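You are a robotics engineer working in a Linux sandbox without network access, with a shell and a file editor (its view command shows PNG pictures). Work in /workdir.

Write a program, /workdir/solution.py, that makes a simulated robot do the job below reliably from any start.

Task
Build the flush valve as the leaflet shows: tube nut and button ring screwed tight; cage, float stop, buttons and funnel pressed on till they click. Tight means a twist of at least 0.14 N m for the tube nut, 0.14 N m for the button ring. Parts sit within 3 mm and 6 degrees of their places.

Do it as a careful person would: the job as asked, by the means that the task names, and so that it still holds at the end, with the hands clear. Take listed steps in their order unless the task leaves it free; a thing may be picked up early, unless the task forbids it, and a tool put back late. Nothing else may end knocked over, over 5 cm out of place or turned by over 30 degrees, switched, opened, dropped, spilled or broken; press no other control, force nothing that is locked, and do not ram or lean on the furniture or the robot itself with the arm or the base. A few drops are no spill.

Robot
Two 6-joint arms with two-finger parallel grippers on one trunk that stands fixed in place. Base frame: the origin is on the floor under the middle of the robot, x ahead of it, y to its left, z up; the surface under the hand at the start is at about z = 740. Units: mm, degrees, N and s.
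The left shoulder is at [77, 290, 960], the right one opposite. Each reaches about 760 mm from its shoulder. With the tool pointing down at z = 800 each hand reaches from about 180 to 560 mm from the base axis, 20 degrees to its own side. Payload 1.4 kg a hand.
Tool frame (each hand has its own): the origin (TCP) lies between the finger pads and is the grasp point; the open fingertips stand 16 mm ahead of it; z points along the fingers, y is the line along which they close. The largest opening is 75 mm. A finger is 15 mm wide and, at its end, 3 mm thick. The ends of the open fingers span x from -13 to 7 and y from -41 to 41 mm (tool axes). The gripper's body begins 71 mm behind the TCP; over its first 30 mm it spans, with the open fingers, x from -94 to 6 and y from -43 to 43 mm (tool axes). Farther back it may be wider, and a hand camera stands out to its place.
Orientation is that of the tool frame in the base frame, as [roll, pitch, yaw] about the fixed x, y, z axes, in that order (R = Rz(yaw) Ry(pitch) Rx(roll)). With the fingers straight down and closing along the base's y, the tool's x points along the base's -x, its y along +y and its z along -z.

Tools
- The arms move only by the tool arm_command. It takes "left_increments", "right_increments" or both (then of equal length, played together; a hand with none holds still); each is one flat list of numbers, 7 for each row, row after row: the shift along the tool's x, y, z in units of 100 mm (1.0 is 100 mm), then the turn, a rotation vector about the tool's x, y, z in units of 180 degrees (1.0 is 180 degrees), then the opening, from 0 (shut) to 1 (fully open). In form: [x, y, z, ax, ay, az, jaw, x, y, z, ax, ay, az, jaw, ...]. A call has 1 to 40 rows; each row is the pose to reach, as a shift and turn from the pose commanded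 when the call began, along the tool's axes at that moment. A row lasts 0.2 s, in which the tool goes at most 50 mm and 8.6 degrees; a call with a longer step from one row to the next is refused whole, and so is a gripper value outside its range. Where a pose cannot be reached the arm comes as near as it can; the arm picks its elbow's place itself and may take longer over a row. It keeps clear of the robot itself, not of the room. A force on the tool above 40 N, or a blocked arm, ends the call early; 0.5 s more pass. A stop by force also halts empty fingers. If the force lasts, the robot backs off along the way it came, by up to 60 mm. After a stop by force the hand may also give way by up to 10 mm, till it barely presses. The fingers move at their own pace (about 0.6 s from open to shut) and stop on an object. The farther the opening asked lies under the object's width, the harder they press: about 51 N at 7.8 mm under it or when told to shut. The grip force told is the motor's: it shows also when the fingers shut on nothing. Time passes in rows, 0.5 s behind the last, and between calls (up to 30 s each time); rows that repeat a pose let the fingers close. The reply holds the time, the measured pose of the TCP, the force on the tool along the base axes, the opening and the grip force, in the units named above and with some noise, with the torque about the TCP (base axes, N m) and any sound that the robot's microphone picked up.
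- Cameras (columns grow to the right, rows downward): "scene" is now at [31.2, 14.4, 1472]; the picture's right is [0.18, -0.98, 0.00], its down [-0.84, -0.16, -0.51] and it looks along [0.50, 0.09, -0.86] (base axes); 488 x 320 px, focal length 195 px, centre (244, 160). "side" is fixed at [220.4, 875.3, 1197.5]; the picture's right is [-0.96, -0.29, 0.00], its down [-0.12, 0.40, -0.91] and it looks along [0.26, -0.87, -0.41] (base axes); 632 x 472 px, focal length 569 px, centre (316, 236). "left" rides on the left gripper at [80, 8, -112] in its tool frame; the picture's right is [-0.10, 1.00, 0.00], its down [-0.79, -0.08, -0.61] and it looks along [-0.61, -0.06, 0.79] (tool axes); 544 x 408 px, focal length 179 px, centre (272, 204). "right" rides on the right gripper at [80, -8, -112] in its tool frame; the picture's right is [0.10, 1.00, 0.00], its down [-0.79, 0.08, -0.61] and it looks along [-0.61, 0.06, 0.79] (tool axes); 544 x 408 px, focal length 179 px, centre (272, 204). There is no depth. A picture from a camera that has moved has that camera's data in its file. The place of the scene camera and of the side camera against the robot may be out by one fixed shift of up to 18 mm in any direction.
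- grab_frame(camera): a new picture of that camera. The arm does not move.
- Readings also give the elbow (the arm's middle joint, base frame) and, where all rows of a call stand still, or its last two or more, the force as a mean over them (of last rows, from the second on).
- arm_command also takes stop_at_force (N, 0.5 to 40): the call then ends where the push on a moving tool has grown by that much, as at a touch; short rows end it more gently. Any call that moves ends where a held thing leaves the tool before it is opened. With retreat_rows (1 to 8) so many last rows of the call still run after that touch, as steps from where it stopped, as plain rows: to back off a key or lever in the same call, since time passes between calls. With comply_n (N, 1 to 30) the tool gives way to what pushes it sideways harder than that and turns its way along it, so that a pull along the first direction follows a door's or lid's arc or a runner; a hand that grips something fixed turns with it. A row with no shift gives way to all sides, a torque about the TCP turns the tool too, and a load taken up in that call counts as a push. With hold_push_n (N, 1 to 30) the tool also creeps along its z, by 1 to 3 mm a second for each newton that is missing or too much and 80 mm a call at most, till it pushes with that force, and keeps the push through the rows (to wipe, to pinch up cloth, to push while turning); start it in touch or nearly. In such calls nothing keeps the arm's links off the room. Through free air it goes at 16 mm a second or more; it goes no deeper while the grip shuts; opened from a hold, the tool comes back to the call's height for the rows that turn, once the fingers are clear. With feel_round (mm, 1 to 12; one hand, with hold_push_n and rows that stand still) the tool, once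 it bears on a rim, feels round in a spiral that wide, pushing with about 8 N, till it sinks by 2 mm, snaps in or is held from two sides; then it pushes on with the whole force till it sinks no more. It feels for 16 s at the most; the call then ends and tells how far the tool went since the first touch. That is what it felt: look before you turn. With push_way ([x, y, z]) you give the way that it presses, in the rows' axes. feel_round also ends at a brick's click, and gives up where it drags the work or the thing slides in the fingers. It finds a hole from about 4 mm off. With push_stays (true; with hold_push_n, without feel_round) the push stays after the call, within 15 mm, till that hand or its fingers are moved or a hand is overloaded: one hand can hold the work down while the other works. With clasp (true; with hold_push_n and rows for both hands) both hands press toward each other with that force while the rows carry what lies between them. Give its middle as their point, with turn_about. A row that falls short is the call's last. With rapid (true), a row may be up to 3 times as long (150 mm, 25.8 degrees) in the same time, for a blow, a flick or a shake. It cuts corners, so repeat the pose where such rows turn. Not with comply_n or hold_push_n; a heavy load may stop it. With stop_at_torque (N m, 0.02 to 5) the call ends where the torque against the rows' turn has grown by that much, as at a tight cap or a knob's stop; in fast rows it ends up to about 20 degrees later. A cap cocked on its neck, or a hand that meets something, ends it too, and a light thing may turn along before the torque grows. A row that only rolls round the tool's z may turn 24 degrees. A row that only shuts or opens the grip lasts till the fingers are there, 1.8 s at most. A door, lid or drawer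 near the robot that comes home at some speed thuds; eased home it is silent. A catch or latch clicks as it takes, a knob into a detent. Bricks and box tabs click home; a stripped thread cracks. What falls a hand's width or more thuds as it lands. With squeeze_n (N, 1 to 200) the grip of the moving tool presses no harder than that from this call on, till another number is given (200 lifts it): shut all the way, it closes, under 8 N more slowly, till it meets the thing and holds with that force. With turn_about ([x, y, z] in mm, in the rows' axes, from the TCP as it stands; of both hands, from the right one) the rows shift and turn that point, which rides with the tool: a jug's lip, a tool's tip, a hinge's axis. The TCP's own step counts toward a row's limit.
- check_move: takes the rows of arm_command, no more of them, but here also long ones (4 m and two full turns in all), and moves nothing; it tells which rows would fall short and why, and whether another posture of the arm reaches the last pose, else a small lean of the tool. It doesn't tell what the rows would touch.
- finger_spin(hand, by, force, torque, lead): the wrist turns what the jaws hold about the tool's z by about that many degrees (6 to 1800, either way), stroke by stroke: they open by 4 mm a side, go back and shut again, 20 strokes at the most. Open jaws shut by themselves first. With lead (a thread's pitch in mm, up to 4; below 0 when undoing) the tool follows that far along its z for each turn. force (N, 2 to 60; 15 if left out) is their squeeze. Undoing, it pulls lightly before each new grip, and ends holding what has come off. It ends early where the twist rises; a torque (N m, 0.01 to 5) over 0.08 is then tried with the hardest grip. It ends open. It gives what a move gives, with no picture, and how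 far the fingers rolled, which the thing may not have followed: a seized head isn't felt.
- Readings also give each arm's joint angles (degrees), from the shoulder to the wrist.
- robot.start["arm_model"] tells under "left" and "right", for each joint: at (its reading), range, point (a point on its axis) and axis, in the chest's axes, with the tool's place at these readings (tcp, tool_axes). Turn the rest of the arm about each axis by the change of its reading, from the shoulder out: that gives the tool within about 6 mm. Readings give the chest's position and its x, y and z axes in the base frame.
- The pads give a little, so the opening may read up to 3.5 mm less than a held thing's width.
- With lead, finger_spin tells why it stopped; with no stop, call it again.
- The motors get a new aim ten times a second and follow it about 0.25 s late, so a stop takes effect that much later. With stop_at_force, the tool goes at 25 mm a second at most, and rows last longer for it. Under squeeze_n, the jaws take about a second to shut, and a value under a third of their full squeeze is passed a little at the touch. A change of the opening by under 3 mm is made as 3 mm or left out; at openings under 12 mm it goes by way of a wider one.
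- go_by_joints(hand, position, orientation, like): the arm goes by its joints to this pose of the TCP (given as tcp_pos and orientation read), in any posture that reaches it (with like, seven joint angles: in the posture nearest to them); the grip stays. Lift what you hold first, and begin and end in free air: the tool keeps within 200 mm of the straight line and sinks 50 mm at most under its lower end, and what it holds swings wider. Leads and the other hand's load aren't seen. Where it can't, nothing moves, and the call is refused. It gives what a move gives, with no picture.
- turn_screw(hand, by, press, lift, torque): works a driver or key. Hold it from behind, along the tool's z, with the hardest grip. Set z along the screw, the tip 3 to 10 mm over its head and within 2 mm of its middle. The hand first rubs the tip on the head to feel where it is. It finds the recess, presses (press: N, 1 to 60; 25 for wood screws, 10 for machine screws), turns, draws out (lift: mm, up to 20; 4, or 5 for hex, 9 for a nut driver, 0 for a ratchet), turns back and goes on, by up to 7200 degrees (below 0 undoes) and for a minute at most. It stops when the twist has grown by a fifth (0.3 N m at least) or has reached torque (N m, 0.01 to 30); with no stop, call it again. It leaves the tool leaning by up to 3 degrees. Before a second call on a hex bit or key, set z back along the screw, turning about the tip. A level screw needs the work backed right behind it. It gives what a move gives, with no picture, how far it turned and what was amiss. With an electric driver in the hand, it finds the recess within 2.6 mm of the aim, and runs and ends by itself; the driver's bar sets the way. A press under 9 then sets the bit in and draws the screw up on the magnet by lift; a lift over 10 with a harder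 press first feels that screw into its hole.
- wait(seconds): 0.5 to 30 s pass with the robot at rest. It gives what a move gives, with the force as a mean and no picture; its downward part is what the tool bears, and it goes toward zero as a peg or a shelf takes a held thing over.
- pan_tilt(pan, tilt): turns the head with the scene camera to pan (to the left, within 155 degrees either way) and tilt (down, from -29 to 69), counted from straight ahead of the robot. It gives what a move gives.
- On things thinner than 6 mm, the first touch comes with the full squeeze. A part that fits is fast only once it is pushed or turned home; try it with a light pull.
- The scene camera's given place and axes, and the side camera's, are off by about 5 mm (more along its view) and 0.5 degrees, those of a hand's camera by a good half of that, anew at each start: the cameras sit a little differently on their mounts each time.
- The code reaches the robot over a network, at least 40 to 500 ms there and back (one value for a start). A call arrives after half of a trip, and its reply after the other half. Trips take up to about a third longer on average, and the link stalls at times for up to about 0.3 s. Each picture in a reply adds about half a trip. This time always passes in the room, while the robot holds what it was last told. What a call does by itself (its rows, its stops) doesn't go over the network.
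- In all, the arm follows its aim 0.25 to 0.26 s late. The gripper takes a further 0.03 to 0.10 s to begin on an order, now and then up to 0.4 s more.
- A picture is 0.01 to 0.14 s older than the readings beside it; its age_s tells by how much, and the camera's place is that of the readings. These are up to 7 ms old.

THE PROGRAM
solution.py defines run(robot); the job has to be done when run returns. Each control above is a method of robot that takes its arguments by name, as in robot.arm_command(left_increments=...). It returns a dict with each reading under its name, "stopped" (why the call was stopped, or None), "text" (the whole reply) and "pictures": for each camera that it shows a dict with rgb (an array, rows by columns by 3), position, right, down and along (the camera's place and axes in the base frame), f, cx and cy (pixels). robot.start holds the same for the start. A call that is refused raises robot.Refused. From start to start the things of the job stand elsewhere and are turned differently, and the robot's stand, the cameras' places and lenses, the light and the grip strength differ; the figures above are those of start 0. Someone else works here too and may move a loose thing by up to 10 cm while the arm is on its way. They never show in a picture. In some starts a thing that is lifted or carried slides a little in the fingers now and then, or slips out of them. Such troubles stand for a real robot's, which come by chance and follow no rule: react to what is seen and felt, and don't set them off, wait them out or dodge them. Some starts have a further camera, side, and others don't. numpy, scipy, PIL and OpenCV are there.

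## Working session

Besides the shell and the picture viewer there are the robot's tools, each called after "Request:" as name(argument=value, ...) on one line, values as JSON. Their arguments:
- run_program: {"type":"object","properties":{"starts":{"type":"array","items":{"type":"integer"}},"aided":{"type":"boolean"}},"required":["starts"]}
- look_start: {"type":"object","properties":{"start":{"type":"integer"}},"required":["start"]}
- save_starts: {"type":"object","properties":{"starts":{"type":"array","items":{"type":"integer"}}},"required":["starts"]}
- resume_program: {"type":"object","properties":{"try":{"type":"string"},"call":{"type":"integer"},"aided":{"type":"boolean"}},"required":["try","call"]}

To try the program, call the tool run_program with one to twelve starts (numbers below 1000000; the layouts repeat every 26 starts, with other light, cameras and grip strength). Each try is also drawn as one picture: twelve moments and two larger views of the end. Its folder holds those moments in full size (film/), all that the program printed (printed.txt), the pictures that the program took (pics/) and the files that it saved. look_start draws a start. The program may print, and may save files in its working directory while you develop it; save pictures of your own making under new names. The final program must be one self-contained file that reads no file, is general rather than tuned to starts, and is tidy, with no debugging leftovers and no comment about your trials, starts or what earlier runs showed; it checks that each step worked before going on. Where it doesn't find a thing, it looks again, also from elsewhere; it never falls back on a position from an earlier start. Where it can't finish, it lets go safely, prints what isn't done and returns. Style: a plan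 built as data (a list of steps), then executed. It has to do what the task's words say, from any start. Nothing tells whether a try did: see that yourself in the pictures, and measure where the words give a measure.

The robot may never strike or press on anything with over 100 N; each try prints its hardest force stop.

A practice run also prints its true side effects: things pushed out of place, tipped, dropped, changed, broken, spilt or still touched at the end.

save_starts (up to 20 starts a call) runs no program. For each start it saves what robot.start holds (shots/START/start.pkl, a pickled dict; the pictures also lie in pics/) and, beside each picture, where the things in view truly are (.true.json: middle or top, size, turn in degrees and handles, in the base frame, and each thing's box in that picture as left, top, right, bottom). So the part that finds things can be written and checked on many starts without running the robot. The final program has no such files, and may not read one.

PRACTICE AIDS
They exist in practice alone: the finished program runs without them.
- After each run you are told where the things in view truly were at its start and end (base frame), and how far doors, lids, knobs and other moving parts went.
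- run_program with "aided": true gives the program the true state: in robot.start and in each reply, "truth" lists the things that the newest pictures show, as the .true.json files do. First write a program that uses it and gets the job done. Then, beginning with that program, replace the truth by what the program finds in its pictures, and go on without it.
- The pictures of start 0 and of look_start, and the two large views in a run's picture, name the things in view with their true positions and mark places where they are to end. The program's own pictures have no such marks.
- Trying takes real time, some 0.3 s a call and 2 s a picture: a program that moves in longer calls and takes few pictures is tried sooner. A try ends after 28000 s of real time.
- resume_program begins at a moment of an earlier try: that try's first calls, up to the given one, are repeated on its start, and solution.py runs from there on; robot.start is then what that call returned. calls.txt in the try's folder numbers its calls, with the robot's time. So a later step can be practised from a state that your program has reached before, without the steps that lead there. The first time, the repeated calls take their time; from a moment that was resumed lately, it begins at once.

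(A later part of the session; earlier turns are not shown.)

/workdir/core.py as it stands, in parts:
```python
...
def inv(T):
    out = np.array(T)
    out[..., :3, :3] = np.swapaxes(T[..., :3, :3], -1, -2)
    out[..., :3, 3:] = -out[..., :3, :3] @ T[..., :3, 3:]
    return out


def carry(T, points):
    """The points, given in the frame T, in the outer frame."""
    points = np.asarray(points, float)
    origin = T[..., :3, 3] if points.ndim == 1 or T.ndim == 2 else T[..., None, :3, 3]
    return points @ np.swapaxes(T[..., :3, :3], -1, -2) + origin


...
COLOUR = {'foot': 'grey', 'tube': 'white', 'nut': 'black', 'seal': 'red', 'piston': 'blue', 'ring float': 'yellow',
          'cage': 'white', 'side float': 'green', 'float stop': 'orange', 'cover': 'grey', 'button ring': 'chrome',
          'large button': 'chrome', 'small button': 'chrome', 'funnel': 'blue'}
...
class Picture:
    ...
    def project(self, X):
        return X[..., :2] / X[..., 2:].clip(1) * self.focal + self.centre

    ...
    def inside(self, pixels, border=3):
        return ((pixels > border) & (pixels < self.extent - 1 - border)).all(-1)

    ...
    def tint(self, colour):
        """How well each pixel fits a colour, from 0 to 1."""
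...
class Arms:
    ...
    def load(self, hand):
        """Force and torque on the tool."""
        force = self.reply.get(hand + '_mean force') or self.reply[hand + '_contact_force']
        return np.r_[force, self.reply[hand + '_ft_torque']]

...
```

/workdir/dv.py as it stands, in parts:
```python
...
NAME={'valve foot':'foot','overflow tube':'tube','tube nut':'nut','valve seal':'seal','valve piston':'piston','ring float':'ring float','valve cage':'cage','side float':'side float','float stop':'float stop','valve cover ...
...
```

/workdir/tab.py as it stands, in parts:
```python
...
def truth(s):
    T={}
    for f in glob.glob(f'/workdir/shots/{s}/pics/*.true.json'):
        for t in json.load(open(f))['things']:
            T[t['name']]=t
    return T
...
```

```bash
cd /workdir && cat src/h_find.py
```

```text
# ---------------------------------------------------------------- finding things

TABLE_HALF = np.array([357, 710.0])
TABLE_TOP = Solid(box((-357, 357), (-710, 710), (-1, 0)))
WALLS = Solid(box((365, 600), (-1000, 1000), (0, 900)), box((-600, 600), (-1100, -810), (0, 900)))
LEAFLET = Solid(Block([(x + t, y, z) for x, z in ((0, 0), (138, 263)) for y in (-210, 210) for t in (0, 4)]))
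LEAFLET_ROOM = Solid(Block([(x, y, z) for x, z in ((-6, 0), (136, 272), (155, 272), (200, 0)) for y in (-222, 222)]))
UNSEEN = Solid(box((150, 900), (-800, 800), (-200, 6)))       # lifted to the height of the parts not yet found
LOOKOUTS = ((290, 470, 30, 5), (450, 420, 0, 25), (300, 280, -10, 0),       # x, y, heading and lean of the left hand
            (470, 250, -25, 25), (440, 60, -10, 25), (300, 60, -30, 0))
SPOTS = np.mgrid[200:761:70, -630:631:70, TABLE:TABLE + 1].reshape(3, -1).T
CHANCE, SURE = 0.38, 1.2       # the score that a wrong pose may get; the evidence that settles where a part is


def overhead(picture):
    """The picture as a camera in the same place would take it if it looked straight down, at 4 mm a pixel."""
    eye = picture.stated[:3, 3]
    v, u = np.mgrid[:330, :560]
    ground = np.dstack([1400.0 - 4 * v, 1120.0 - 4 * u, 0 * u + TABLE])
    return Picture(dict(rgb=picture.sample(picture.rgb, picture.project(carry(inv(picture.stated), ground))),
                        f=(eye[2] - TABLE) / 4, cx=(1122 - eye[1]) / 4, cy=(1402 - eye[0]) / 4, position=eye,
                        right=[0, -1, 0], down=[-1, 0, 0], along=[0, 0, -1]))


def locate(picture, camera, solid, colour, guesses, reach, screens=()):
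    """Slides each guessed pose over the table by up to reach pixels; returns pairs of score and pose, best first."""
    found = []
    for T in guesses:
        edges = picture.edges(camera, solid, T, screens)
        if edges:
            (score, offset), = peaks(picture.scores(edges, colour, reach), 1)
            middle = carry(T, edges.points.mean(0))
            moved = picture.on_level(camera, picture.project(carry(inv(camera), middle)) + offset, middle[2])
            found.append((score * min(1, 0.3 + edges.seen), shift(*moved - middle) @ T))
    return sorted(found, key=lambda pair: -pair[0])


def find_furniture(picture):
    """The poses of the table and of the leaflet on it, and the worse of their scores."""
    top = overhead(picture)

    def best(solid, colour, guesses, reach, yaws):
        score, T = locate(top, top.stated, solid, colour, guesses, reach)[0]
        for _ in range(2):
            score, T = locate(top, top.stated, solid, colour, T @ turn('z', yaws), 8)[0]
        return score, T

    guesses = shift(600, 0, TABLE) @ turn('z', np.arange(-60, 61, 2))
    score, table = best(TABLE_TOP, 'wood', guesses, 65, np.arange(-1, 1.1, 0.5))
    guesses = [table @ shift(x, y) @ turn('z', yaw)
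               for x in (0, 150) for y in range(-450, 451, 150) for yaw in (-8, -3, 3, 8)]
    second, leaflet = best(LEAFLET, 'white', guesses, 35, np.arange(-4, 4.1))
    return table, leaflet, min(score, second)


def bare(picture, camera, screens):
    """Where in the picture the screens leave the nearer part of the table in sight."""
    width, height = picture.extent
    P = picture.on_level(camera, np.mgrid[1.5:width:4, 1.5:height:4].T, TABLE)
    points, eye = P.reshape(-1, 3), camera[:3, 3]
    free = norm(points - eye, axis=1) < 650
    for solid, T in screens:
        free[free] = ~solid.hides(carry(inv(T), points[free]), carry(inv(T), eye))
    return cv2.erode(np.kron(free.reshape(P.shape[:2]), np.ones((4, 4))).astype(np.uint8), np.ones((5, 5))) > 0


def patches(mask):
    """The pixels of each patch in a mask."""
    count, labels, stats, _ = cv2.connectedComponentsWithStats(
        cv2.morphologyEx(mask.astype(np.uint8), cv2.MORPH_CLOSE, np.ones((3, 3))))
    return [np.argwhere(labels == k)[:, ::-1] for k in range(1, count) if 15 < stats[k, cv2.CC_STAT_AREA] < 25000]


def sightings(picture, camera, name, patch, screens, ways):
    """The poses, for each of these ways of resting, in which a part may explain a patch of its colour."""
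    solid = SHAPES[name]

    def silhouette(T):
        return cv2.convexHull(picture.project(carry(inv(camera) @ T, solid.extremes)).astype(np.float32))

    def slide(T, yaws, reach):
        middle = shift(*carry(T, solid.middle))
        guesses = [S for S in middle @ turn('z', yaws) @ inv(middle) @ T
                   if 0.12 < area / cv2.contourArea(silhouette(S)) < 3]
        return locate(picture, camera, solid, COLOUR[name], guesses, reach, screens)

    area = cv2.contourArea(cv2.convexHull(patch.astype(np.int32)))
    for rest in (R for R in ways if name not in REVERSIBLE or tilt(R) < 170):
        spot = picture.on_level(camera, patch.mean(0), carry(rest, solid.middle)[2])
        reach = int(0.7 * solid.radius * picture.focal / norm(spot - camera[:3, 3])) + 4
        turned = name in KEYED or lying(rest)
        found = slide(shift(*spot[:2]) @ rest, np.arange(0, 360, 15) if turned else [0], reach)[:2]
        if turned and found:
            found += slide(found[0][1], [180], reach)
            found = [pair for _, T in found for pair in slide(T, np.arange(-8, 9, 4), 3 + reach // 8)[:1]]
        yield from (T for score, T in found if score > CHANCE)


@dataclass
class Sight:
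    """A picture of the table, the camera's pose, and the solids that hide some of it."""
    picture: Picture
    camera: np.ndarray
    screens: list

    def evidence(self, name, T, chance):
        """How much this picture speaks for a part's being at T, or against it."""
        edges = self.picture.edges(self.camera, SHAPES[name], T, self.screens)
        if not edges:
            return 0.0
        score = self.picture.scores(edges, COLOUR[name], 3).max() * (1 if tilt(T) < 20 else 0.92)
        return (score - chance) * edges.seen ** 2 * min(300 / norm((T - self.camera)[:3, 3]), 1.6)


@dataclass
class Lead:
    """A pose that a part may have, the score that it has to beat, and the evidence for it."""
    name: str
    pose: np.ndarray
    chance: float
    weight: float = 0.0

    def weigh(self, sights):
        for sight in sights:
            if self.weight > -0.6:
                self.weight += sight.evidence(self.name, self.pose, self.chance)
        return self


def alike(name, A, B):
    """Whether two poses of a part may be two sightings of the same."""
    axis, middle = 0 if name in KEYED else 2, SHAPES[name].middle
    agree = A[:3, axis] @ B[:3, axis]
    return (norm(carry(A, middle) - carry(B, middle)) < 45 and (abs(agree) if name in REVERSIBLE else agree) > 0.8
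            and resting(name, A) == resting(name, B))


def overlap(name, T, other, S):
    """Whether two parts at these poses are in each other's place; a propped one's pose is only roughly known."""
    gap = clearance(SHAPES[name], T[None], [(SHAPES[other], S)])[0]
    if gap < FAR and resting(name, T) and resting(other, S):
        A, B = (carry(M, [piece.corners.mean(0) for piece in SHAPES[n].pieces]) for n, M in ((name, T), (other, S)))
        return gap < 0 or norm(A[:, None, :2] - B[:, :2], axis=2).min() < 22
    return gap < -5


class Finder(Scene):
    """Finds the parts, and notices when one is no longer where it was."""

    def __init__(self, robot):
        super().__init__(robot)
        self.trust = dict.fromkeys(SHAPES, 0.0)     # how much speaks for each part's being where it is believed to be
        self.album, self.leads = [], []             # the pictures of the present search, and what they suggest
        self.covered = np.zeros(len(SPOTS))         # how well each spot on the table has been searched
        self.unproven = set()                       # knobs that may rest the other way round than believed
        self.viewpoint = np.zeros(3)

    def bottom(self, name):
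        """The lowest of the parts that are put together with this one."""
        while self.belief.parent[name] in SHAPES:
            name = self.belief.parent[name]
        return name

    def family(self, name):
        return [other for other in self.parts() if self.bottom(other) == self.bottom(name)]

    def loose(self, name):
        return name not in self.belief or self.family(name) == [name] and not self.root(name)

    def unsure(self):
        return [name for name in SHAPES if self.trust[name] < SURE and self.loose(name)]

    def lose(self, name):
        """Stops trusting where a part is; the search for it begins there."""
        self.covered = norm(SPOTS[:, :2] - self.belief[name][:2, 3], axis=1) / 100
        self.trust[name] = 0.0

    def dropped(self, name):
        self.lose(name)
        self.belief.forget(name)
        self.unproven |= {name} & set(KNOBS)

    def inside_table(self, points):
        """How far inside the table's edges each point (x, y) is."""
        return (TABLE_HALF - abs((points - self.table[:2, 3]) @ self.table[:2, :2])).min(-1)

    def settle(self, name):
        """Takes in that a part rests on the table."""
        belief = self.belief
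        rest = min(rests(name), key=lambda R: abs(tilt(R) - tilt(belief[name])))
        if lying(rest):
            belief.pin(name, lambda T: T[2, 2:] - rest[2, 2:], [0.002, 0.1])
        else:
            belief.pin(name, lambda T: T[2, [0, 1, 3]] - rest[2, [0, 1, 3]], [0.001, 0.001, 0.1])

    def look(self, hand, *doubts):
        """Loose parts that new viewpoints should show and don't come into doubt."""
        rating, eye = super().look(hand, *doubts), self.belief[hand + ' camera'][:3, 3]
        if norm(eye - self.viewpoint) > 60:
            self.viewpoint = eye
            for name, (edges, share) in rating.items():
                if self.loose(name) and edges.seen > 0.8 and edges.size > 15:
                    self.trust[name] = min(self.trust[name] + share - FAIR, SURE + 1)
        return rating

    def neighbours(self, name):
        """What a part may lean on."""
        return [(LEAFLET_ROOM, self.leaflet)] + self.standing([name])[len(self.fixtures):]

    def lead(self, name, T):
        """A lead, or None if the part can't be at T.

        It has to fit better where it is propped up, and by the leaflet, whose edges look like a part's.
        """
        to_leaflet = clearance(SHAPES[name], T[None], [(LEAFLET_ROOM, self.leaflet)])[0]
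        propped = not resting(name, T)
        if to_leaflet < -8 or propped and clearance(SHAPES[name], T[None], self.neighbours(name))[0] > 8:
            return None
        return Lead(name, T, CHANCE + 0.12 * (to_leaflet < 10) + 0.05 * propped)

    def choose(self, placed):
        """The best lead of each part, beside those already placed; of two in one place the larger part has the edge.

        A rival for the part or for its place lessens the trust in it.
        """
        chosen = {}
        for lead in sorted(self.leads, key=lambda lead: -lead.weight * SHAPES[lead.name].radius ** 0.35):
            name, T = lead.name, lead.pose
            if lead.weight < 0.1 or name in chosen and alike(name, T, placed[name]):
                continue
            rivals = {other for other, S in placed.items() if other != name and overlap(name, T, other, S)}
            if not rivals and name not in chosen:
                chosen[name], placed[name], self.trust[name] = lead, T, lead.weight
            elif not rivals or name not in chosen:
                for other in (rivals or {name}) & chosen.keys():
                    self.trust[other] = min(self.trust[other], max(4 * (chosen[other].weight - lead.weight), 0.01))
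        return chosen

    def discover(self, picture, hand, names, elusive=()):
        """Searches a picture for these parts, and puts each where all pictures together speak most for it.

        The elusive ones are also tried in poses in which they lean on something.
        """
        belief = self.belief
        self.study(picture, hand)
        camera = belief[hand + ' camera']
        placed = {name: belief[name] for name in self.parts() if name not in names}
        sight = Sight(picture, camera, self.arm_solids(hand, self.arms.joints(hand))[:2] + self.other_arm(hand)
                      + [(LEAFLET, self.leaflet)] + [(SHAPES[name], T) for name, T in placed.items()])
        free, X = bare(picture, camera, sight.screens), carry(inv(camera), SPOTS)
        pixels = picture.project(X)
        self.covered += (picture.inside(pixels, 15) * picture.sample(np.float32(free), pixels)
                         * (250 / norm(X, axis=1)) ** 2)
        self.album = [sight] + self.album[:15]
        new = [self.lead(name, belief[name]) for name in names if name in belief]
        for name in names:
            for patch in patches((picture.tint(COLOUR[name]) > 0.5) & free):
                spot = picture.on_level(camera, patch.mean(0), TABLE + 10)
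                if self.inside_table(spot[:2]) > -25:
                    propped = name in elusive and len(patch) > 60 and any(
                        solid.distance(carry(inv(T), spot)) < SHAPES[name].radius + 20
                        for solid, T in self.neighbours(name))
                    new += [self.lead(name, T) for T in sightings(picture, camera, name, patch, sight.screens,
                                                                  rests(name) + props(name) * propped)]
        self.leads = ([lead.weigh([sight]) for lead in self.leads if lead.name in names and lead.weight > 0]
                      + [lead.weigh(self.album) for lead in new if lead])
        chosen = self.choose(placed)
        for name in names:
            if name in belief and name in chosen and not alike(name, belief[name], placed[name]):
                belief.forget(name)
            if name in chosen and name not in belief:
                belief.put(name, hand + ' camera', inv(camera) @ placed[name], spread(10, 6))
                belief.attach(name, None)
                if resting(name, placed[name]):
                    self.settle(name)
                self.unproven |= {name} & set(KNOBS) if lying(placed[name]) else set()
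            self.trust[name] *= name in chosen
        self.study(picture, hand)

    def furnish(self, unseen=()):
        """Sets the fixed obstacles, with a lid over the table as high as the tallest of the unseen parts."""
        heights = [np.ptp(SHAPES[name].corners, axis=0)[[1, 2]].max() + 24 * (not self.loose(name)) for name in unseen]
        self.fixtures = [(UNSEEN, shift(z=TABLE + height)) for height in sorted(heights)[-1:]]
        if self.table is not None:
            self.fixtures += [(WALLS, self.table), (LEAFLET_ROOM, self.leaflet)]

    def survey(self):
        """Finds the furniture with the head's camera, and takes pictures all over the table with the hands' cameras."""
        self.furnish(SHAPES)
        for hand in SIDE:
            self.park(hand)
        views, tour = [], []
        for pan, down_by in ((0, 58), (12, 52), (-12, 52)):
            self.robot.pan_tilt(pan=pan, tilt=down_by)
            picture = self.frame('scene')
            views.append((*find_furniture(picture), picture))
            if views[-1][2] > 0.5:
                break
        self.table, self.leaflet, _, overview = max(views, key=lambda view: view[2])
        self.furnish(SHAPES)
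        for hand, side in SIDE.items():
            for x, y, heading, lean in LOOKOUTS:
                with suppress(NoWay):
                    self.travel(hand, shift(x, y * side, 940) @ down(heading * side, lean))
                    tour.append((hand, self.shoot(hand), self.arms.joints(hand)))
            self.park(hand)
        self.chart(tour, overview)

    def chart(self, tour, overview):
        """Goes through the pictures twice: first the bright parts calibrate the cameras, then all are sought."""
        belief, now = self.belief, dict(self.belief.joints)
        for names in ([name for name in SHAPES if COLOUR[name] in HUES], SHAPES):
            self.album, self.leads, self.trust = [], [], dict.fromkeys(SHAPES, 0.0)
            for hand, picture, joints in tour:
                belief.read(hand, joints)
                self.calibrate(hand, picture)
                self.discover(picture, hand, [name for name in self.unsure() if name in names])
                belief.read(hand, now[hand])
            belief.put('head', None, overview.stated, spread(14, 1.2))
            solids = {name: (SHAPES[name], COLOUR[name]) for name in self.parts()}
            overview.stated = align(belief, overview, 'head', solids, lambda *_: [])[0]['head']
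            self.table, self.leaflet, _ = find_furniture(overview)

    def approach(self, point, merit, distances, but=()):
        """Takes either hand to where it sees a point; returns that hand, or None."""
        for hand in sorted(SIDE, key=lambda hand: norm(point[:2] - shoulder(hand)[:2])):
            for crowded in (True, False):
                if not self.busy(hand) and self.go_and_see(hand, point, merit, distances=distances, but=but):
                    return hand
                if crowded and norm((self.belief[OTHER[hand]][:3, 3] - point)[:2]) < 250:
                    self.park(OTHER[hand])
        return None

    def overlook(self, point, radius, but):
        """Takes a hand to a view from above, and from a side picked by chance, of all within a radius of the point."""
        side, near = unit(self.random.normal(size=2)), max(160, 4.5 * radius)
        return self.approach(point, lambda way: 0.7 * way[:, :2] @ side - 2 * abs(way[:, 2] - 0.8),
                             near + np.array([0, 50, 110, 180]), but)

    def relocate(self):
        """Finds the valve again after it has been moved."""
        family = self.family('foot')
        self.furnish(family)
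        for _ in range(6):
            hand = self.overlook(carry(self.belief['foot'], [0, 0, 50]), 65, family)
            if hand and self.sees(hand, 'foot', 60, range(0, 360, 20)):
                self.trust['foot'] = 2 * SURE
                break
        self.furnish()

    def search(self, *needed):
        """Looks at the parts in doubt from new sides, and over the table for the missing, till all are known."""
        belief, visits = self.belief, dict.fromkeys(SHAPES, 0)
        if self.trust['foot'] < SURE and not self.loose('foot'):
            self.relocate()
        for _ in range(40):
            unsure = self.unsure()
            wanted = [name for name in unsure if name in needed or visits[name] < 8 or name == 'foot']
            if not wanted:
                break
            self.furnish(unsure)
            name = min(wanted, key=lambda name: visits[name] + 2.5 * (name not in belief))
            visits[name] += 1
            if name in belief and (visits[name] == 1 or self.trust[name] > 0 and visits[name] % 4):
                hand = self.overlook(carry(belief[name], SHAPES[name].middle), SHAPES[name].radius, unsure)
            else:
                spot = SPOTS[(self.covered + 99 * (self.inside_table(SPOTS[:, :2]) < 0)).argmin()]
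                self.covered += 0.7 * (norm(SPOTS - spot, axis=1) < 80)
                hand = self.overlook(spot, 50, unsure)
            if hand:
                self.discover(self.shoot(hand), hand, unsure, [name for name in needed if visits[name] > 4])
            if visits[name] > 5 and self.trust[name] > SURE / 2:
                self.trust[name] = SURE
        self.album, self.leads = [], []
        self.furnish()
        missing = [name for name in ('foot', *needed) if self.trust[name] < SURE / 4 and name in self.unsure()]
        if missing:
            raise Trouble('cannot find the ' + ' and the '.join(missing))

    def hollowness(self, name, top):
        """How much one end of a knob looks like the one with the bore, or None if it can't be seen."""
        profile, belief = SHAPES[name].pieces[0].profile, self.belief
        bore, (radius, height) = profile[1, 0], profile.max(0)
        outward = belief[name][:3, 2] * (1 if top else -1)
        hand = self.approach(carry(belief[name], [0, 0, height * top]),
                             lambda way: 3 * (way @ outward).clip(None, 0.85), (130, 160, 200), [name])
        if hand and self.sees(hand, name):
            picture, M = self.shoot(hand), inv(belief[hand + ' camera']) @ belief[name]
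            if unit(-M[:3, 3]) @ M[:3, 2] * (1 if top else -1) > 0.4:
                a = np.linspace(0, 2 * np.pi, 24, endpoint=False)
                inner, outer = (picture.sample(picture.rgb, picture.project(carry(
                    M, np.c_[r * np.cos(a), r * np.sin(a), 0 * a + height * top])))
                    for r in (0.45 * bore, (bore + radius) / 2))
                face = np.median(outer, axis=0)
                return np.median(norm(inner - face, axis=1)) / (norm(face) + 30)
        return None

    def check_ends(self, name):
        """Looks from close by which way round a knob rests; it stays unproven till that was seen with it standing."""
        belief, votes = self.belief, 0.0
        up = belief[name][2, 2]
        for sign in (1, -1):
            value = self.hollowness(name, sign > 0) if sign * up > -0.5 and abs(votes) < 0.2 else None
            votes += 0 if value is None else sign * (0.3 - value)
        if votes < 0:
            middle = shift(*SHAPES[name].middle)
            belief.local[name] = belief[name] @ middle @ turn('x', 180) @ inv(middle)
        if votes and not lying(belief[name]):
            self.unproven.discard(name)

    def likeness(self, rating, name):
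        """How well a picture bears out a part and its family."""
        return mean_share([rating[other] for other in self.family(name) if other in rating])

    def sees(self, hand, name, mm=30, yaws=(0, -15, 15, -30, 30)):
        """Whether a new picture shows the part within about so many mm and such turns; the belief follows it."""
        picture, belief, base = self.shoot(hand), self.belief, self.bottom(name)
        best = self.likeness(self.study(picture, hand, (base, spread([4, 4, 0.1], [0.1, 0.1, 6]))), name), belief.copy()
        if best[0] > (FAIR if mm <= 30 else 0.6):
            return True
        before, turned = belief.copy(), base in KEYED or lying(belief[base])
        for yaw in yaws if turned else (0,):
            belief.become(before.copy())
            middle = shift(*carry(belief[base], SHAPES[base].middle))
            belief.local[base] = middle @ turn('z', yaw) @ inv(middle) @ belief[base]
            belief.loosen(base, spread([mm, mm, 0.1], [0.1, 0.1, 8]))
            best = max(best, (self.likeness(self.study(picture, hand), name), belief.copy()), key=lambda pair: pair[0])
        belief.become(best[1] if best[0] > 0.55 else before)
        return best[0] > 0.55
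```

```bash
cd /workdir && cat t58.py && cat t56.sh && sed -n 1,80p src/d_picture.py && nproc && free -g
```

```text
"""t58.py RUN name: per-picture leads of a part near its true place"""
from harness import *
a=sys.argv[1]; n=sys.argv[2]; st=int(a.split('start')[-1])
class R: Refused=KeyError; start=pickle.load(open('shots/%d/start.pkl'%(st%26),'rb'))
S=TOP(R); B=S.belief
tour,head,S.table,S.leaflet,now,S.mounts=pickle.load(open('runs/%s/tour.pkl'%a,'rb'))
for h,m in S.mounts.items(): B.put(h+' camera',h,m,spread([2,2,5],.3),m); B.read(h,now[h])
tr={NAME[k]:t for k,t in tab.truth(st%26).items() if k in NAME}; c=np.array(tr[n]['centre'])
d=S.discover
def disc(p,h,names):
    d(p,h,names)
    if n in names:
        L=[l for l in S.leads if l.name==n and norm(carry(l.pose,SHAPES[n].middle)-c)<40]
        s=S.album[0]; px=p.project(carry(inv(s.camera),c+[6,-5,0])); m=(p.tint(COLOUR[n])>.5); fr=bare(p,s.camera,s.screens)
        pa=[(len(x),(x.mean(0)-px).round()) for x in patches(m&fr) if norm(x-px,axis=1).min()<12]
        print(h[0],px.round(),'trust %.2f'%S.trust[n],carry(B[n],SHAPES[n].middle).round() if n in B else None,[(round(float(l.weight),2),round(l.chance,2)) for l in L][:4],pa,'leaflet',S.leaflet[:2,3].round())
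S.discover=disc
S.chart(tour,head)
#!/bin/bash
# offline survey benchmark over all saved tours
ls runs/*/tour.pkl | cut -d/ -f2 | xargs -P 2 -I{} sh -c 'python3 t19.py {} 2>&1 | grep -v ^rss' > $1


# ---------------------------------------------------------------- pictures

HUES = {'red': (2, 12, 0.5), 'orange': (23, 11, 0.66), 'yellow': (48, 13, 0.62), 'green': (125, 40, 0.35),
        'blue': (220, 25, 0.5)}
VIVID = 'red', 'orange', 'yellow', 'green'       # these show in any light
WOOD = np.array([1.0, 0.83, 0.58])


def ramp(x, zero, one):
    return np.clip((x - zero) / (one - zero), 0, 1)


@dataclass
class Edges:
    """The visible edges of a solid: points in its own frame, pixels, outward normals and lengths in the picture."""
    points: np.ndarray
    pixels: np.ndarray
    normals: np.ndarray
    length: np.ndarray
    outline: np.ndarray
    seen: float

    @property
    def size(self):
        return np.ptp(self.pixels, axis=0).max()

    @property
    def weight(self):
        return self.length * np.where(self.outline, 1, 0.5)


class Picture:
    def __init__(self, shot):
        self.focal, self.centre = shot['f'], np.array([shot['cx'], shot['cy']]) - 0.5
        self.rgb = shot['rgb'].astype(np.float32)
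        self.extent = np.array(self.rgb.shape[1::-1])
        axes = Rotation.from_matrix(np.array([shot['right'], shot['down'], shot['along']]).T)
        self.stated = pose(axes.as_matrix(), shot['position'])
        self.tints = {}

    def project(self, X):
        return X[..., :2] / X[..., 2:].clip(1) * self.focal + self.centre

    def on_level(self, camera, pixels, z):
        """Where the rays through the pixels come down to the height z."""
        flat = (np.asarray(pixels) - self.centre) / self.focal
        ray = flat @ camera[:3, :2].T + camera[:3, 2]
        return camera[:3, 3] + ray * (z - camera[2, 3]) / ray[..., 2:].clip(None, -0.01)

    def inside(self, pixels, border=3):
        return ((pixels > border) & (pixels < self.extent - 1 - border)).all(-1)

    @staticmethod
    def sample(image, pixels, how=cv2.INTER_LINEAR):
        grid = pixels.astype(np.float32).reshape(len(pixels), -1, 2)
        values = cv2.remap(image, grid, None, how, borderMode=cv2.BORDER_REPLICATE)
        return values.reshape(pixels.shape[:-1] + image.shape[2:])

    @cached_property
    def smooth(self):
        return cv2.GaussianBlur(self.rgb, (0, 0), 0.7)

    @cached_property
    def grain(self):
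        """The direction of the edge at each pixel as a doubled angle, of length 1 where the edge is clear."""
        gx, gy = (cv2.Sobel(self.smooth, -1, *order, scale=1 / 8) for order in ((1, 0), (0, 1)))
        xx, yy, xy = (cv2.transform(a * b, np.ones((1, 3))) for a, b in ((gx, gx), (gy, gy), (gx, gy)))
        return np.dstack([xx - yy, 2 * xy]) / (xx + yy + 25)[..., None]

    @cached_property
    def hsv(self):
        """Hue, saturation and value, with the colour cast taken out by the look of the table."""
        h, s, v = cv2.split(cv2.cvtColor(self.smooth[::4, ::4] / 255, cv2.COLOR_RGB2HSV))
        x, y, _ = self.on_level(self.stated, np.mgrid[:self.extent[0]:4, :self.extent[1]:4].T, TABLE).transpose(2, 0, 1)
        wood = ((abs(h - 40) < 25) & (s > 0.14) & (s < 0.65) & (v > 0.22) & (v < 0.97)
                & (abs(x - 450) < 180) & (abs(y) < 600))
        table = np.median(self.smooth[::4, ::4][wood], axis=0) if wood.mean() > 0.01 else 170 * WOOD
        return cv2.split(cv2.cvtColor(self.smooth * np.float32(WOOD / table), cv2.COLOR_RGB2HSV))
2
               total        used        free      shared  buff/cache   available
Mem:               3           0           3           0           0           3
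Swap:              0           0           0
```

```bash
cd /workdir && sed -n 80,193p src/d_picture.py && (time python3 t58.py 030_start69 'large button') 2>&1 | tail -20
```

```text
        return cv2.split(cv2.cvtColor(self.smooth * np.float32(WOOD / table), cv2.COLOR_RGB2HSV))

    @cached_property
    def oddness(self):
        """How unlike the table round it each pixel is, from 0 to 1."""
        small = self.smooth[::4, ::4].astype(np.uint8)
        around = cv2.resize(cv2.medianBlur(small, 13), tuple(self.extent)).astype(np.float32)
        ratio = cv2.log((self.smooth + 10) / (around + 10))
        hue = cv2.magnitude(ratio[..., 0] - ratio[..., 1], ratio[..., 2] - ratio[..., 1])
        light = ratio[..., 1] - cv2.GaussianBlur(ratio[..., 1], (0, 0), 3)
        return np.maximum(ramp(hue, 0.05, 0.14), ramp(abs(light), 0.06, 0.2))

    def tint(self, colour):
        """How well each pixel fits a colour, from 0 to 1."""
        if colour not in self.tints:
            h, s, v = self.hsv
            if colour in HUES:
                hue, width, vivid = HUES[colour]
                fit = ramp(abs(wrap(h - hue)), width + 3, width - 3) * ramp(s, vivid - 0.06, vivid + 0.06)
                fit *= ramp(v, 0.1, 0.2)
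            elif colour in ('black', 'dark'):
                fit = ramp(v, 0.45, 0.25) if colour == 'black' else ramp(v, 0.8, 0.55)
            elif colour == 'white':
                fit = ramp(s, 0.32, 0.2) * ramp(v, 0.45, 0.7)
            elif colour == 'grey':
                fit = np.maximum(ramp(s, 0.3, 0.18), (abs(h - 215) < 40) & (s < 0.45)) * ramp(v, 0.12, 0.22)
            elif colour == 'wood':
                fit = ramp(abs(h - 36), 18, 12) * ramp(s, 0.24, 0.34) * ramp(s, 0.68, 0.6)
            else:
                fit = self.oddness * (1 - cv2.dilate(np.max([self.tint(hue) for hue in HUES], axis=0), np.ones((3, 3))))
            self.tints[colour] = fit.astype(np.float32)
        return self.tints[colour]

    def edges(self, camera, solid, T, screens=()):
        """The edges of a solid at T that neither it nor the screens (solids with poses) hide."""
        M, eye = inv(camera) @ T, carry(inv(T), camera[:3, 3])
        points, tangents, outward, length, outline = solid.edges(eye)
        X = carry(M, points)
        pixels = self.project(X)
        lifted = points + 0.1 * outward + unit(eye - points)
        free = ~solid.hides(lifted, eye)
        keep = free & (X[:, 2] > 20) & self.inside(pixels)
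        along, out = (100 * (self.project(X + 0.01 * v @ M[:3, :3].T) - pixels) for v in (tangents, outward))
        normals = unit(along)[:, ::-1] * [1, -1]
        normals *= np.where((normals * out).sum(1) < 0, -1, 1)[:, None]
        beside = 2.5 * X[:, 2:] / self.focal * normals @ M[:2, :3]
        probes = (lifted + 2 * unit(eye - points))[:, None] + np.stack([beside, -beside], 1)
        for screen, S in screens:
            if keep.any():
                hidden = screen.hides(carry(inv(S) @ T, probes[keep].reshape(-1, 3)), carry(inv(S), camera[:3, 3]))
                keep[keep] = ~hidden.reshape(-1, 2).any(1)
        if keep.sum() < 10:
            return None
        return Edges(points[keep], pixels[keep], normals[keep], (length * norm(along, axis=1))[keep], outline[keep],
                     length[keep].sum() / length[free].sum())

    def scores(self, edges, colour, reach):
        """How well the edges and the colour within them fit at each shift of up to reach pixels."""
        low, high = np.floor(edges.pixels.min(0)).astype(int) - 4, np.ceil(edges.pixels.max(0)).astype(int) + 5
        width, height = high - low
        (nx, ny), weight = edges.normals.T, edges.weight / edges.weight.sum()
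        rim = weight * edges.outline / max(weight @ edges.outline, 1e-6) * 0.6

        def splat(pixels, values):
            corner, image = np.floor(pixels).astype(int), 0
            for step in ((0, 0), (0, 1), (1, 0), (1, 1)):
                x, y = (corner + step - low).T
                image += np.bincount(y * width + x, values * (1 - abs(pixels - corner - step)).prod(1), width * height)
            return image.reshape(height, width)

        def window(image):
            return cv2.warpAffine(image, np.float32([[1, 0, reach - low[0]], [0, 1, reach - low[1]]]),
                                  (width + 2 * reach, height + 2 * reach), flags=cv2.INTER_NEAREST)

        kernel = np.dstack([splat(edges.pixels, weight * (nx * nx - ny * ny)),
                            splat(edges.pixels, weight * 2 * nx * ny),
                            splat(edges.pixels - 1.3 * edges.normals, rim)
                            - splat(edges.pixels + 2 * edges.normals, rim)])
        return cv2.matchTemplate(np.dstack([window(self.grain), window(self.tint(colour))]),
                                 kernel.astype(np.float32), cv2.TM_CCORR)

    def match(self, edges, spread):
        """For each edge point, how far out the likeliest step in colour lies, and how strong it is."""
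        reach = np.ceil(min(2.5 * np.max(spread), 9)) + 1
        steps = np.arange(-reach, reach + 0.1, 0.5)
        line = edges.pixels[:, None] + edges.normals[:, None] * steps[:, None]
        aside = (edges.normals[:, ::-1] * [1, -1])[:, None]
        values = sum(self.sample(self.rgb, line + k * aside, cv2.INTER_CUBIC) for k in (-0.8, 0, 0.8)) / 3
        slope, steps = norm(values[:, 2:] - values[:, :-2], axis=2), steps[2:-2]
        before, here, after = slope[:, :-2], slope[:, 1:-1], slope[:, 2:]
        merit = ((here >= before) & (here > after) & (here > 5)) * np.sqrt(here)
        merit = merit * np.exp(-0.5 * (steps / np.reshape(spread, (-1, 1))) ** 2)
        best = np.arange(len(merit)), merit.argmax(1)
        a, b, c = before[best], here[best], after[best]
        found = merit[best] > 0
        return found * (steps[best[1]] + 0.25 * (a - c) / np.minimum(a - 2 * b + c, -1e-6)), found * b

    def gain(self, M, points, normals):
        """Pixels along the normals for each small move of the solid, which stands at M before the camera."""
        X = carry(M, points)
        g = np.c_[normals, -(normals * X[:, :2]).sum(1) / X[:, 2]] * self.focal / X[:, 2:] @ M[:3, :3]
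        return np.c_[g, np.cross(points, g)]

    def agreement(self, edges, colour):
        """The share of the edges that the picture bears out; less if the colour is wrong, more for faint chrome."""
        offset, strength = self.match(edges, 1.0)
        (nx, ny), grain = edges.normals.T, self.sample(self.grain, edges.pixels)
        aligned = grain[:, 0] * (nx * nx - ny * ny) + grain[:, 1] * 2 * nx * ny > 0.5 * norm(grain, axis=1)
        hit = (strength > 0) * aligned * ramp(abs(offset), 1.3, 0.5)
        tinted = np.average(self.sample(self.tint(colour), edges.pixels - 1.3 * edges.normals),
                            weights=edges.length * (edges.outline + 1e-3))
        trust = (ramp(tinted, -0.1, 0.25) if colour in VIVID
                 else min(1, 0.6 + tinted) * (1.2 if colour == 'chrome' else 1))
        return np.average(hit, weights=edges.weight) * trust
l [ 19. 192.] trust 0.06 [248. 500. 750.] [] [] leaflet [ 712. -209.]
l [109. 185.] trust 0.06 [248. 499. 750.] [] [(288, array([-17., -10.]))] leaflet [ 712. -209.]
l [231. 259.] trust 0.06 [248. 499. 750.] [] [] leaflet [ 712. -209.]
l [225. 180.] trust 0.06 [248. 499. 750.] [] [(1274, array([-31.,   5.]))] leaflet [ 712. -209.]
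l [276. 164.] trust 0.09 [247. 499. 750.] [] [(6790, array([-59., -14.]))] leaflet [ 712. -209.]
l [348. 243.] trust 0.09 [247. 499. 750.] [] [] leaflet [ 712. -209.]
r [558. 197.] trust 0.40 [ 535. -392.  749.] [] [] leaflet [ 712. -209.]
r [451. 189.] trust 0.09 [247. 499. 750.] [] [(2004, array([-30., -12.]))] leaflet [ 712. -209.]
r [330. 273.] trust 0.09 [247. 499. 750.] [] [] leaflet [ 712. -209.]
r [327. 191.] trust 0.09 [247. 500. 750.] [] [(2345, array([-44., -28.])), (230, array([12.,  8.]))] leaflet [ 712. -209.]
r [278. 169.] trust 0.09 [247. 500. 750.] [] [(877, array([ -6., -30.]))] leaflet [ 712. -209.]
r [217. 246.] trust 0.01 [247. 500. 750.] [] [] leaflet [ 712. -209.]

real	1m13.931s
user	1m13.654s
sys	0m0.256s
```

```bash
cd /workdir && cat > t59.py <<'EOF'
"""t59.py RUN name: crops with the mask near the true place"""
from harness import *
a=sys.argv[1]; n=sys.argv[2]; st=int(a.split('start')[-1])
class R: Refused=KeyError; start=pickle.load(open('shots/%d/start.pkl'%(st%26),'rb'))
tour,head,table,leaflet,now,mounts=pickle.load(open('runs/%s/tour.pkl'%a,'rb'))
tr={NAME[k]:t for k,t in tab.truth(st%26).items() if k in NAME}; c=np.array(tr[n]['centre'])
rows=[]
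for h,p,j in tour:
    px=p.project(carry(inv(p.stated),c))
    if not p.inside(px,30): continue
    m=np.dstack([p.tint(COLOUR[n])*255]*3)
    out=[cv2.resize(cv2.getRectSubPix(im.astype(np.uint8),(90,70),tuple(map(float,px))),None,fx=3,fy=3,interpolation=cv2.INTER_CUBIC) for im in (p.rgb,m)]
    rows.append(np.vstack(out))
rows=rows[:10]
while len(rows)%5: rows.append(0*rows[0])
im=np.vstack([np.hstack(rows[i:i+5]) for i in range(0,len(rows),5)])
cv2.imwrite('v/a.png',im[...,::-1])
EOF
python3 t59.py 030_start69 'large button'
```

```text
(no output)
```

View /workdir/v/a.png

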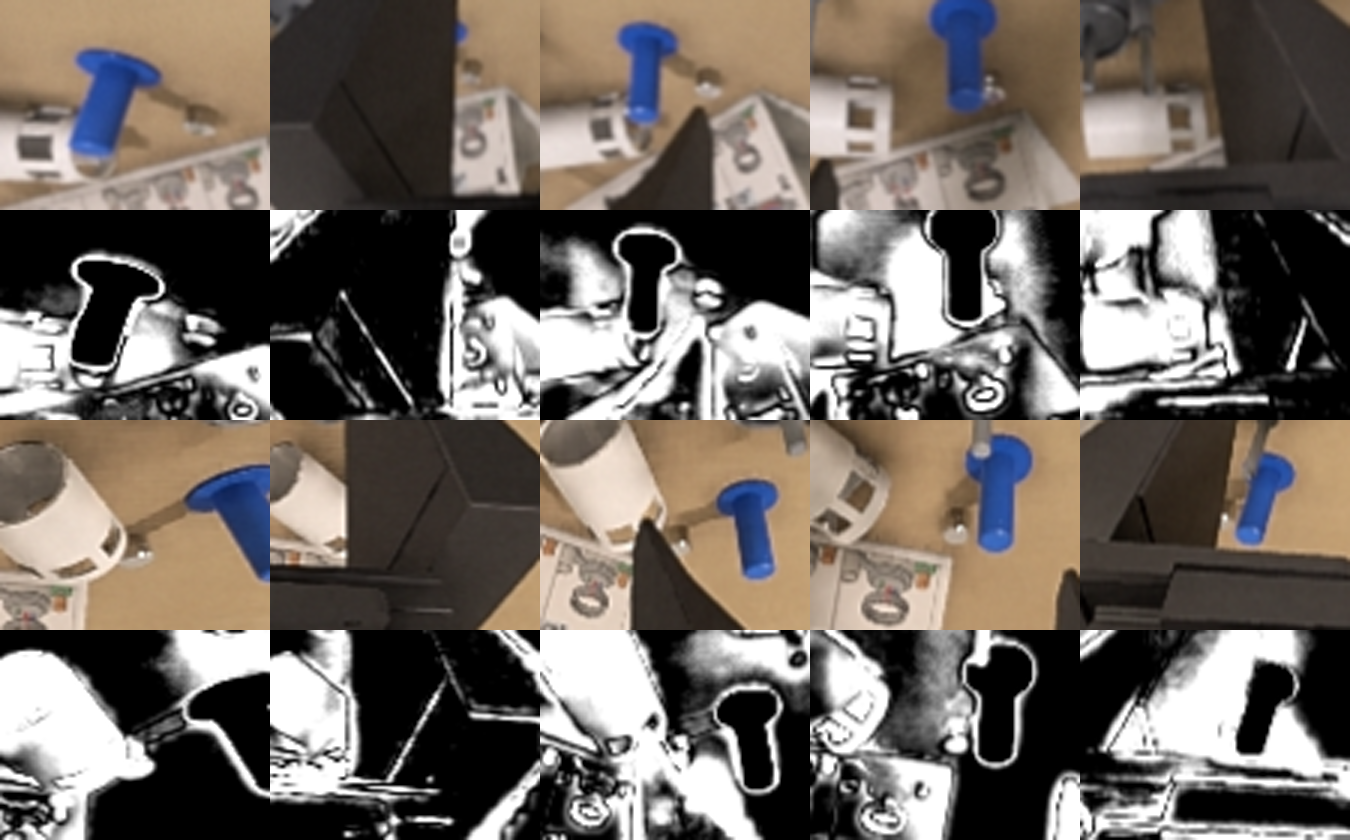

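```bash
cd /workdir && head -40 runs/030_start69/printed.txt | cut -c1-220; ls runs | grep -E 'start(17|43|69|95|121)$'; cat t19.py; cat exp_drop.py
```

```text
145 drop tube 0.47
149 Trouble: INJECTED: the held thing left the tool
822 drop seal 0.31
830 Trouble: INJECTED: the held thing left the tool
1000 drop ring float 0.43
1003 Trouble: INJECTED: the held thing left the tool
1249 drop side float 0.89
1259 Trouble: INJECTED: the held thing left the tool
1288 Trouble: the fingers missed the side float
1319 Trouble: the fingers missed the side float
1368 Trouble: the fingers missed the side float
1399 Trouble: the fingers missed the side float
1434 Trouble: the fingers missed the side float
1471 Trouble: the fingers missed the side float
1573 drop cover 0.86
1584 Trouble: INJECTED: the held thing left the tool
2066 drop large button 0.74
2069 Trouble: INJECTED: the held thing left the tool
2327 drop funnel 0.23
2334 Trouble: INJECTED: the held thing left the tool
2437 UNDONE ['side float'] calls 1570 cpu 508
009_start17
021_start17
030_start69
"""offline chart: t19.py RUN|START [v]"""
from harness import *
import harness
a=sys.argv[1]; V=len(sys.argv)>2; st=int(a.split('start')[-1])
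class R: Refused=KeyError; start=pickle.load(open('shots/%d/start.pkl'%(st if st<40 else st%26),'rb'))
S=TOP(R); B=S.belief
if os.path.exists('runs/%s/tour.pkl'%a):
    tour,head,S.table,S.leaflet,now,S.mounts=pickle.load(open('runs/%s/tour.pkl'%a,'rb'))
    for h,m in S.mounts.items(): B.put(h+' camera',h,m,spread([2,2,5],.3),m); B.read(h,now[h])
else:
    sh=pickle.load(open(glob.glob('runs/00[89]_start%d/shots.pkl'%st)[0],'rb'))
    head=Picture([x for x in sh if x['cam']=='scene'][0]); S.table,S.leaflet,sc=find_furniture(head); tour=[]
    for x in sh:
        if x['cam']!='scene' and x.get('tag')=='survey': S.arms.take({**x['read'],'text':''}); tour.append((x['cam'],Picture(x),S.arms.joints(x['cam'])))
    for h in SIDE: B.read(h,joints_for(h,PARK[h]))
tr={NAME[n]:t for n,t in tab.truth(st%26).items() if n in NAME}
def err(n):
    T=B[n]; TT=truepose(tr[n]); k=0 if n in KEYED else 2; a=TT[:3,k]@T[:3,k]
    return norm(carry(T,SHAPES[n].middle)[:2]-tr[n]['centre'][:2]),deg(np.arccos(np.clip(abs(a) if n in REVERSIBLE else a,-1,1)))
d=S.discover
def disc(p,h,names):
    t=time.process_time(); d(p,h,names)
    if V: print(h[0],'%.0fs'%(time.process_time()-t),len(S.leads),' '.join('%s%s:%.1f%s'%(n[:2],n[-2:],S.trust[n],('' if err(n)[0]<40 and err(n)[1]<30 else '!%d/%d'%err(n))) for n in names if n in B))
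S.discover=disc
t0=time.process_time(); S.chart(tour,head)
print(a,'cpu %.0f'%(time.process_time()-t0),'unsure',[(n,round(float(S.trust[n]),1)) for n in S.unsure()],report(S,st%26))
import resource; print('rss',resource.getrusage(0).ru_maxrss//1024)
import sys; sys.path.insert(0,'/workdir')
from harness import *
import harness
def run(robot):
    S=begin(robot); LIMIT.update(troubles=24,time=4200); n=number()
    VICTIMS.update(name for k,name in enumerate(SHAPES) if (k+n)%2==0)
    try:
        if S.attempt(S.survey): S.save('survey'); rest(S,0,True)
    except Exception: S.save('fail'); P(traceback.format_exc()); print(traceback.format_exc()[-200:])
```

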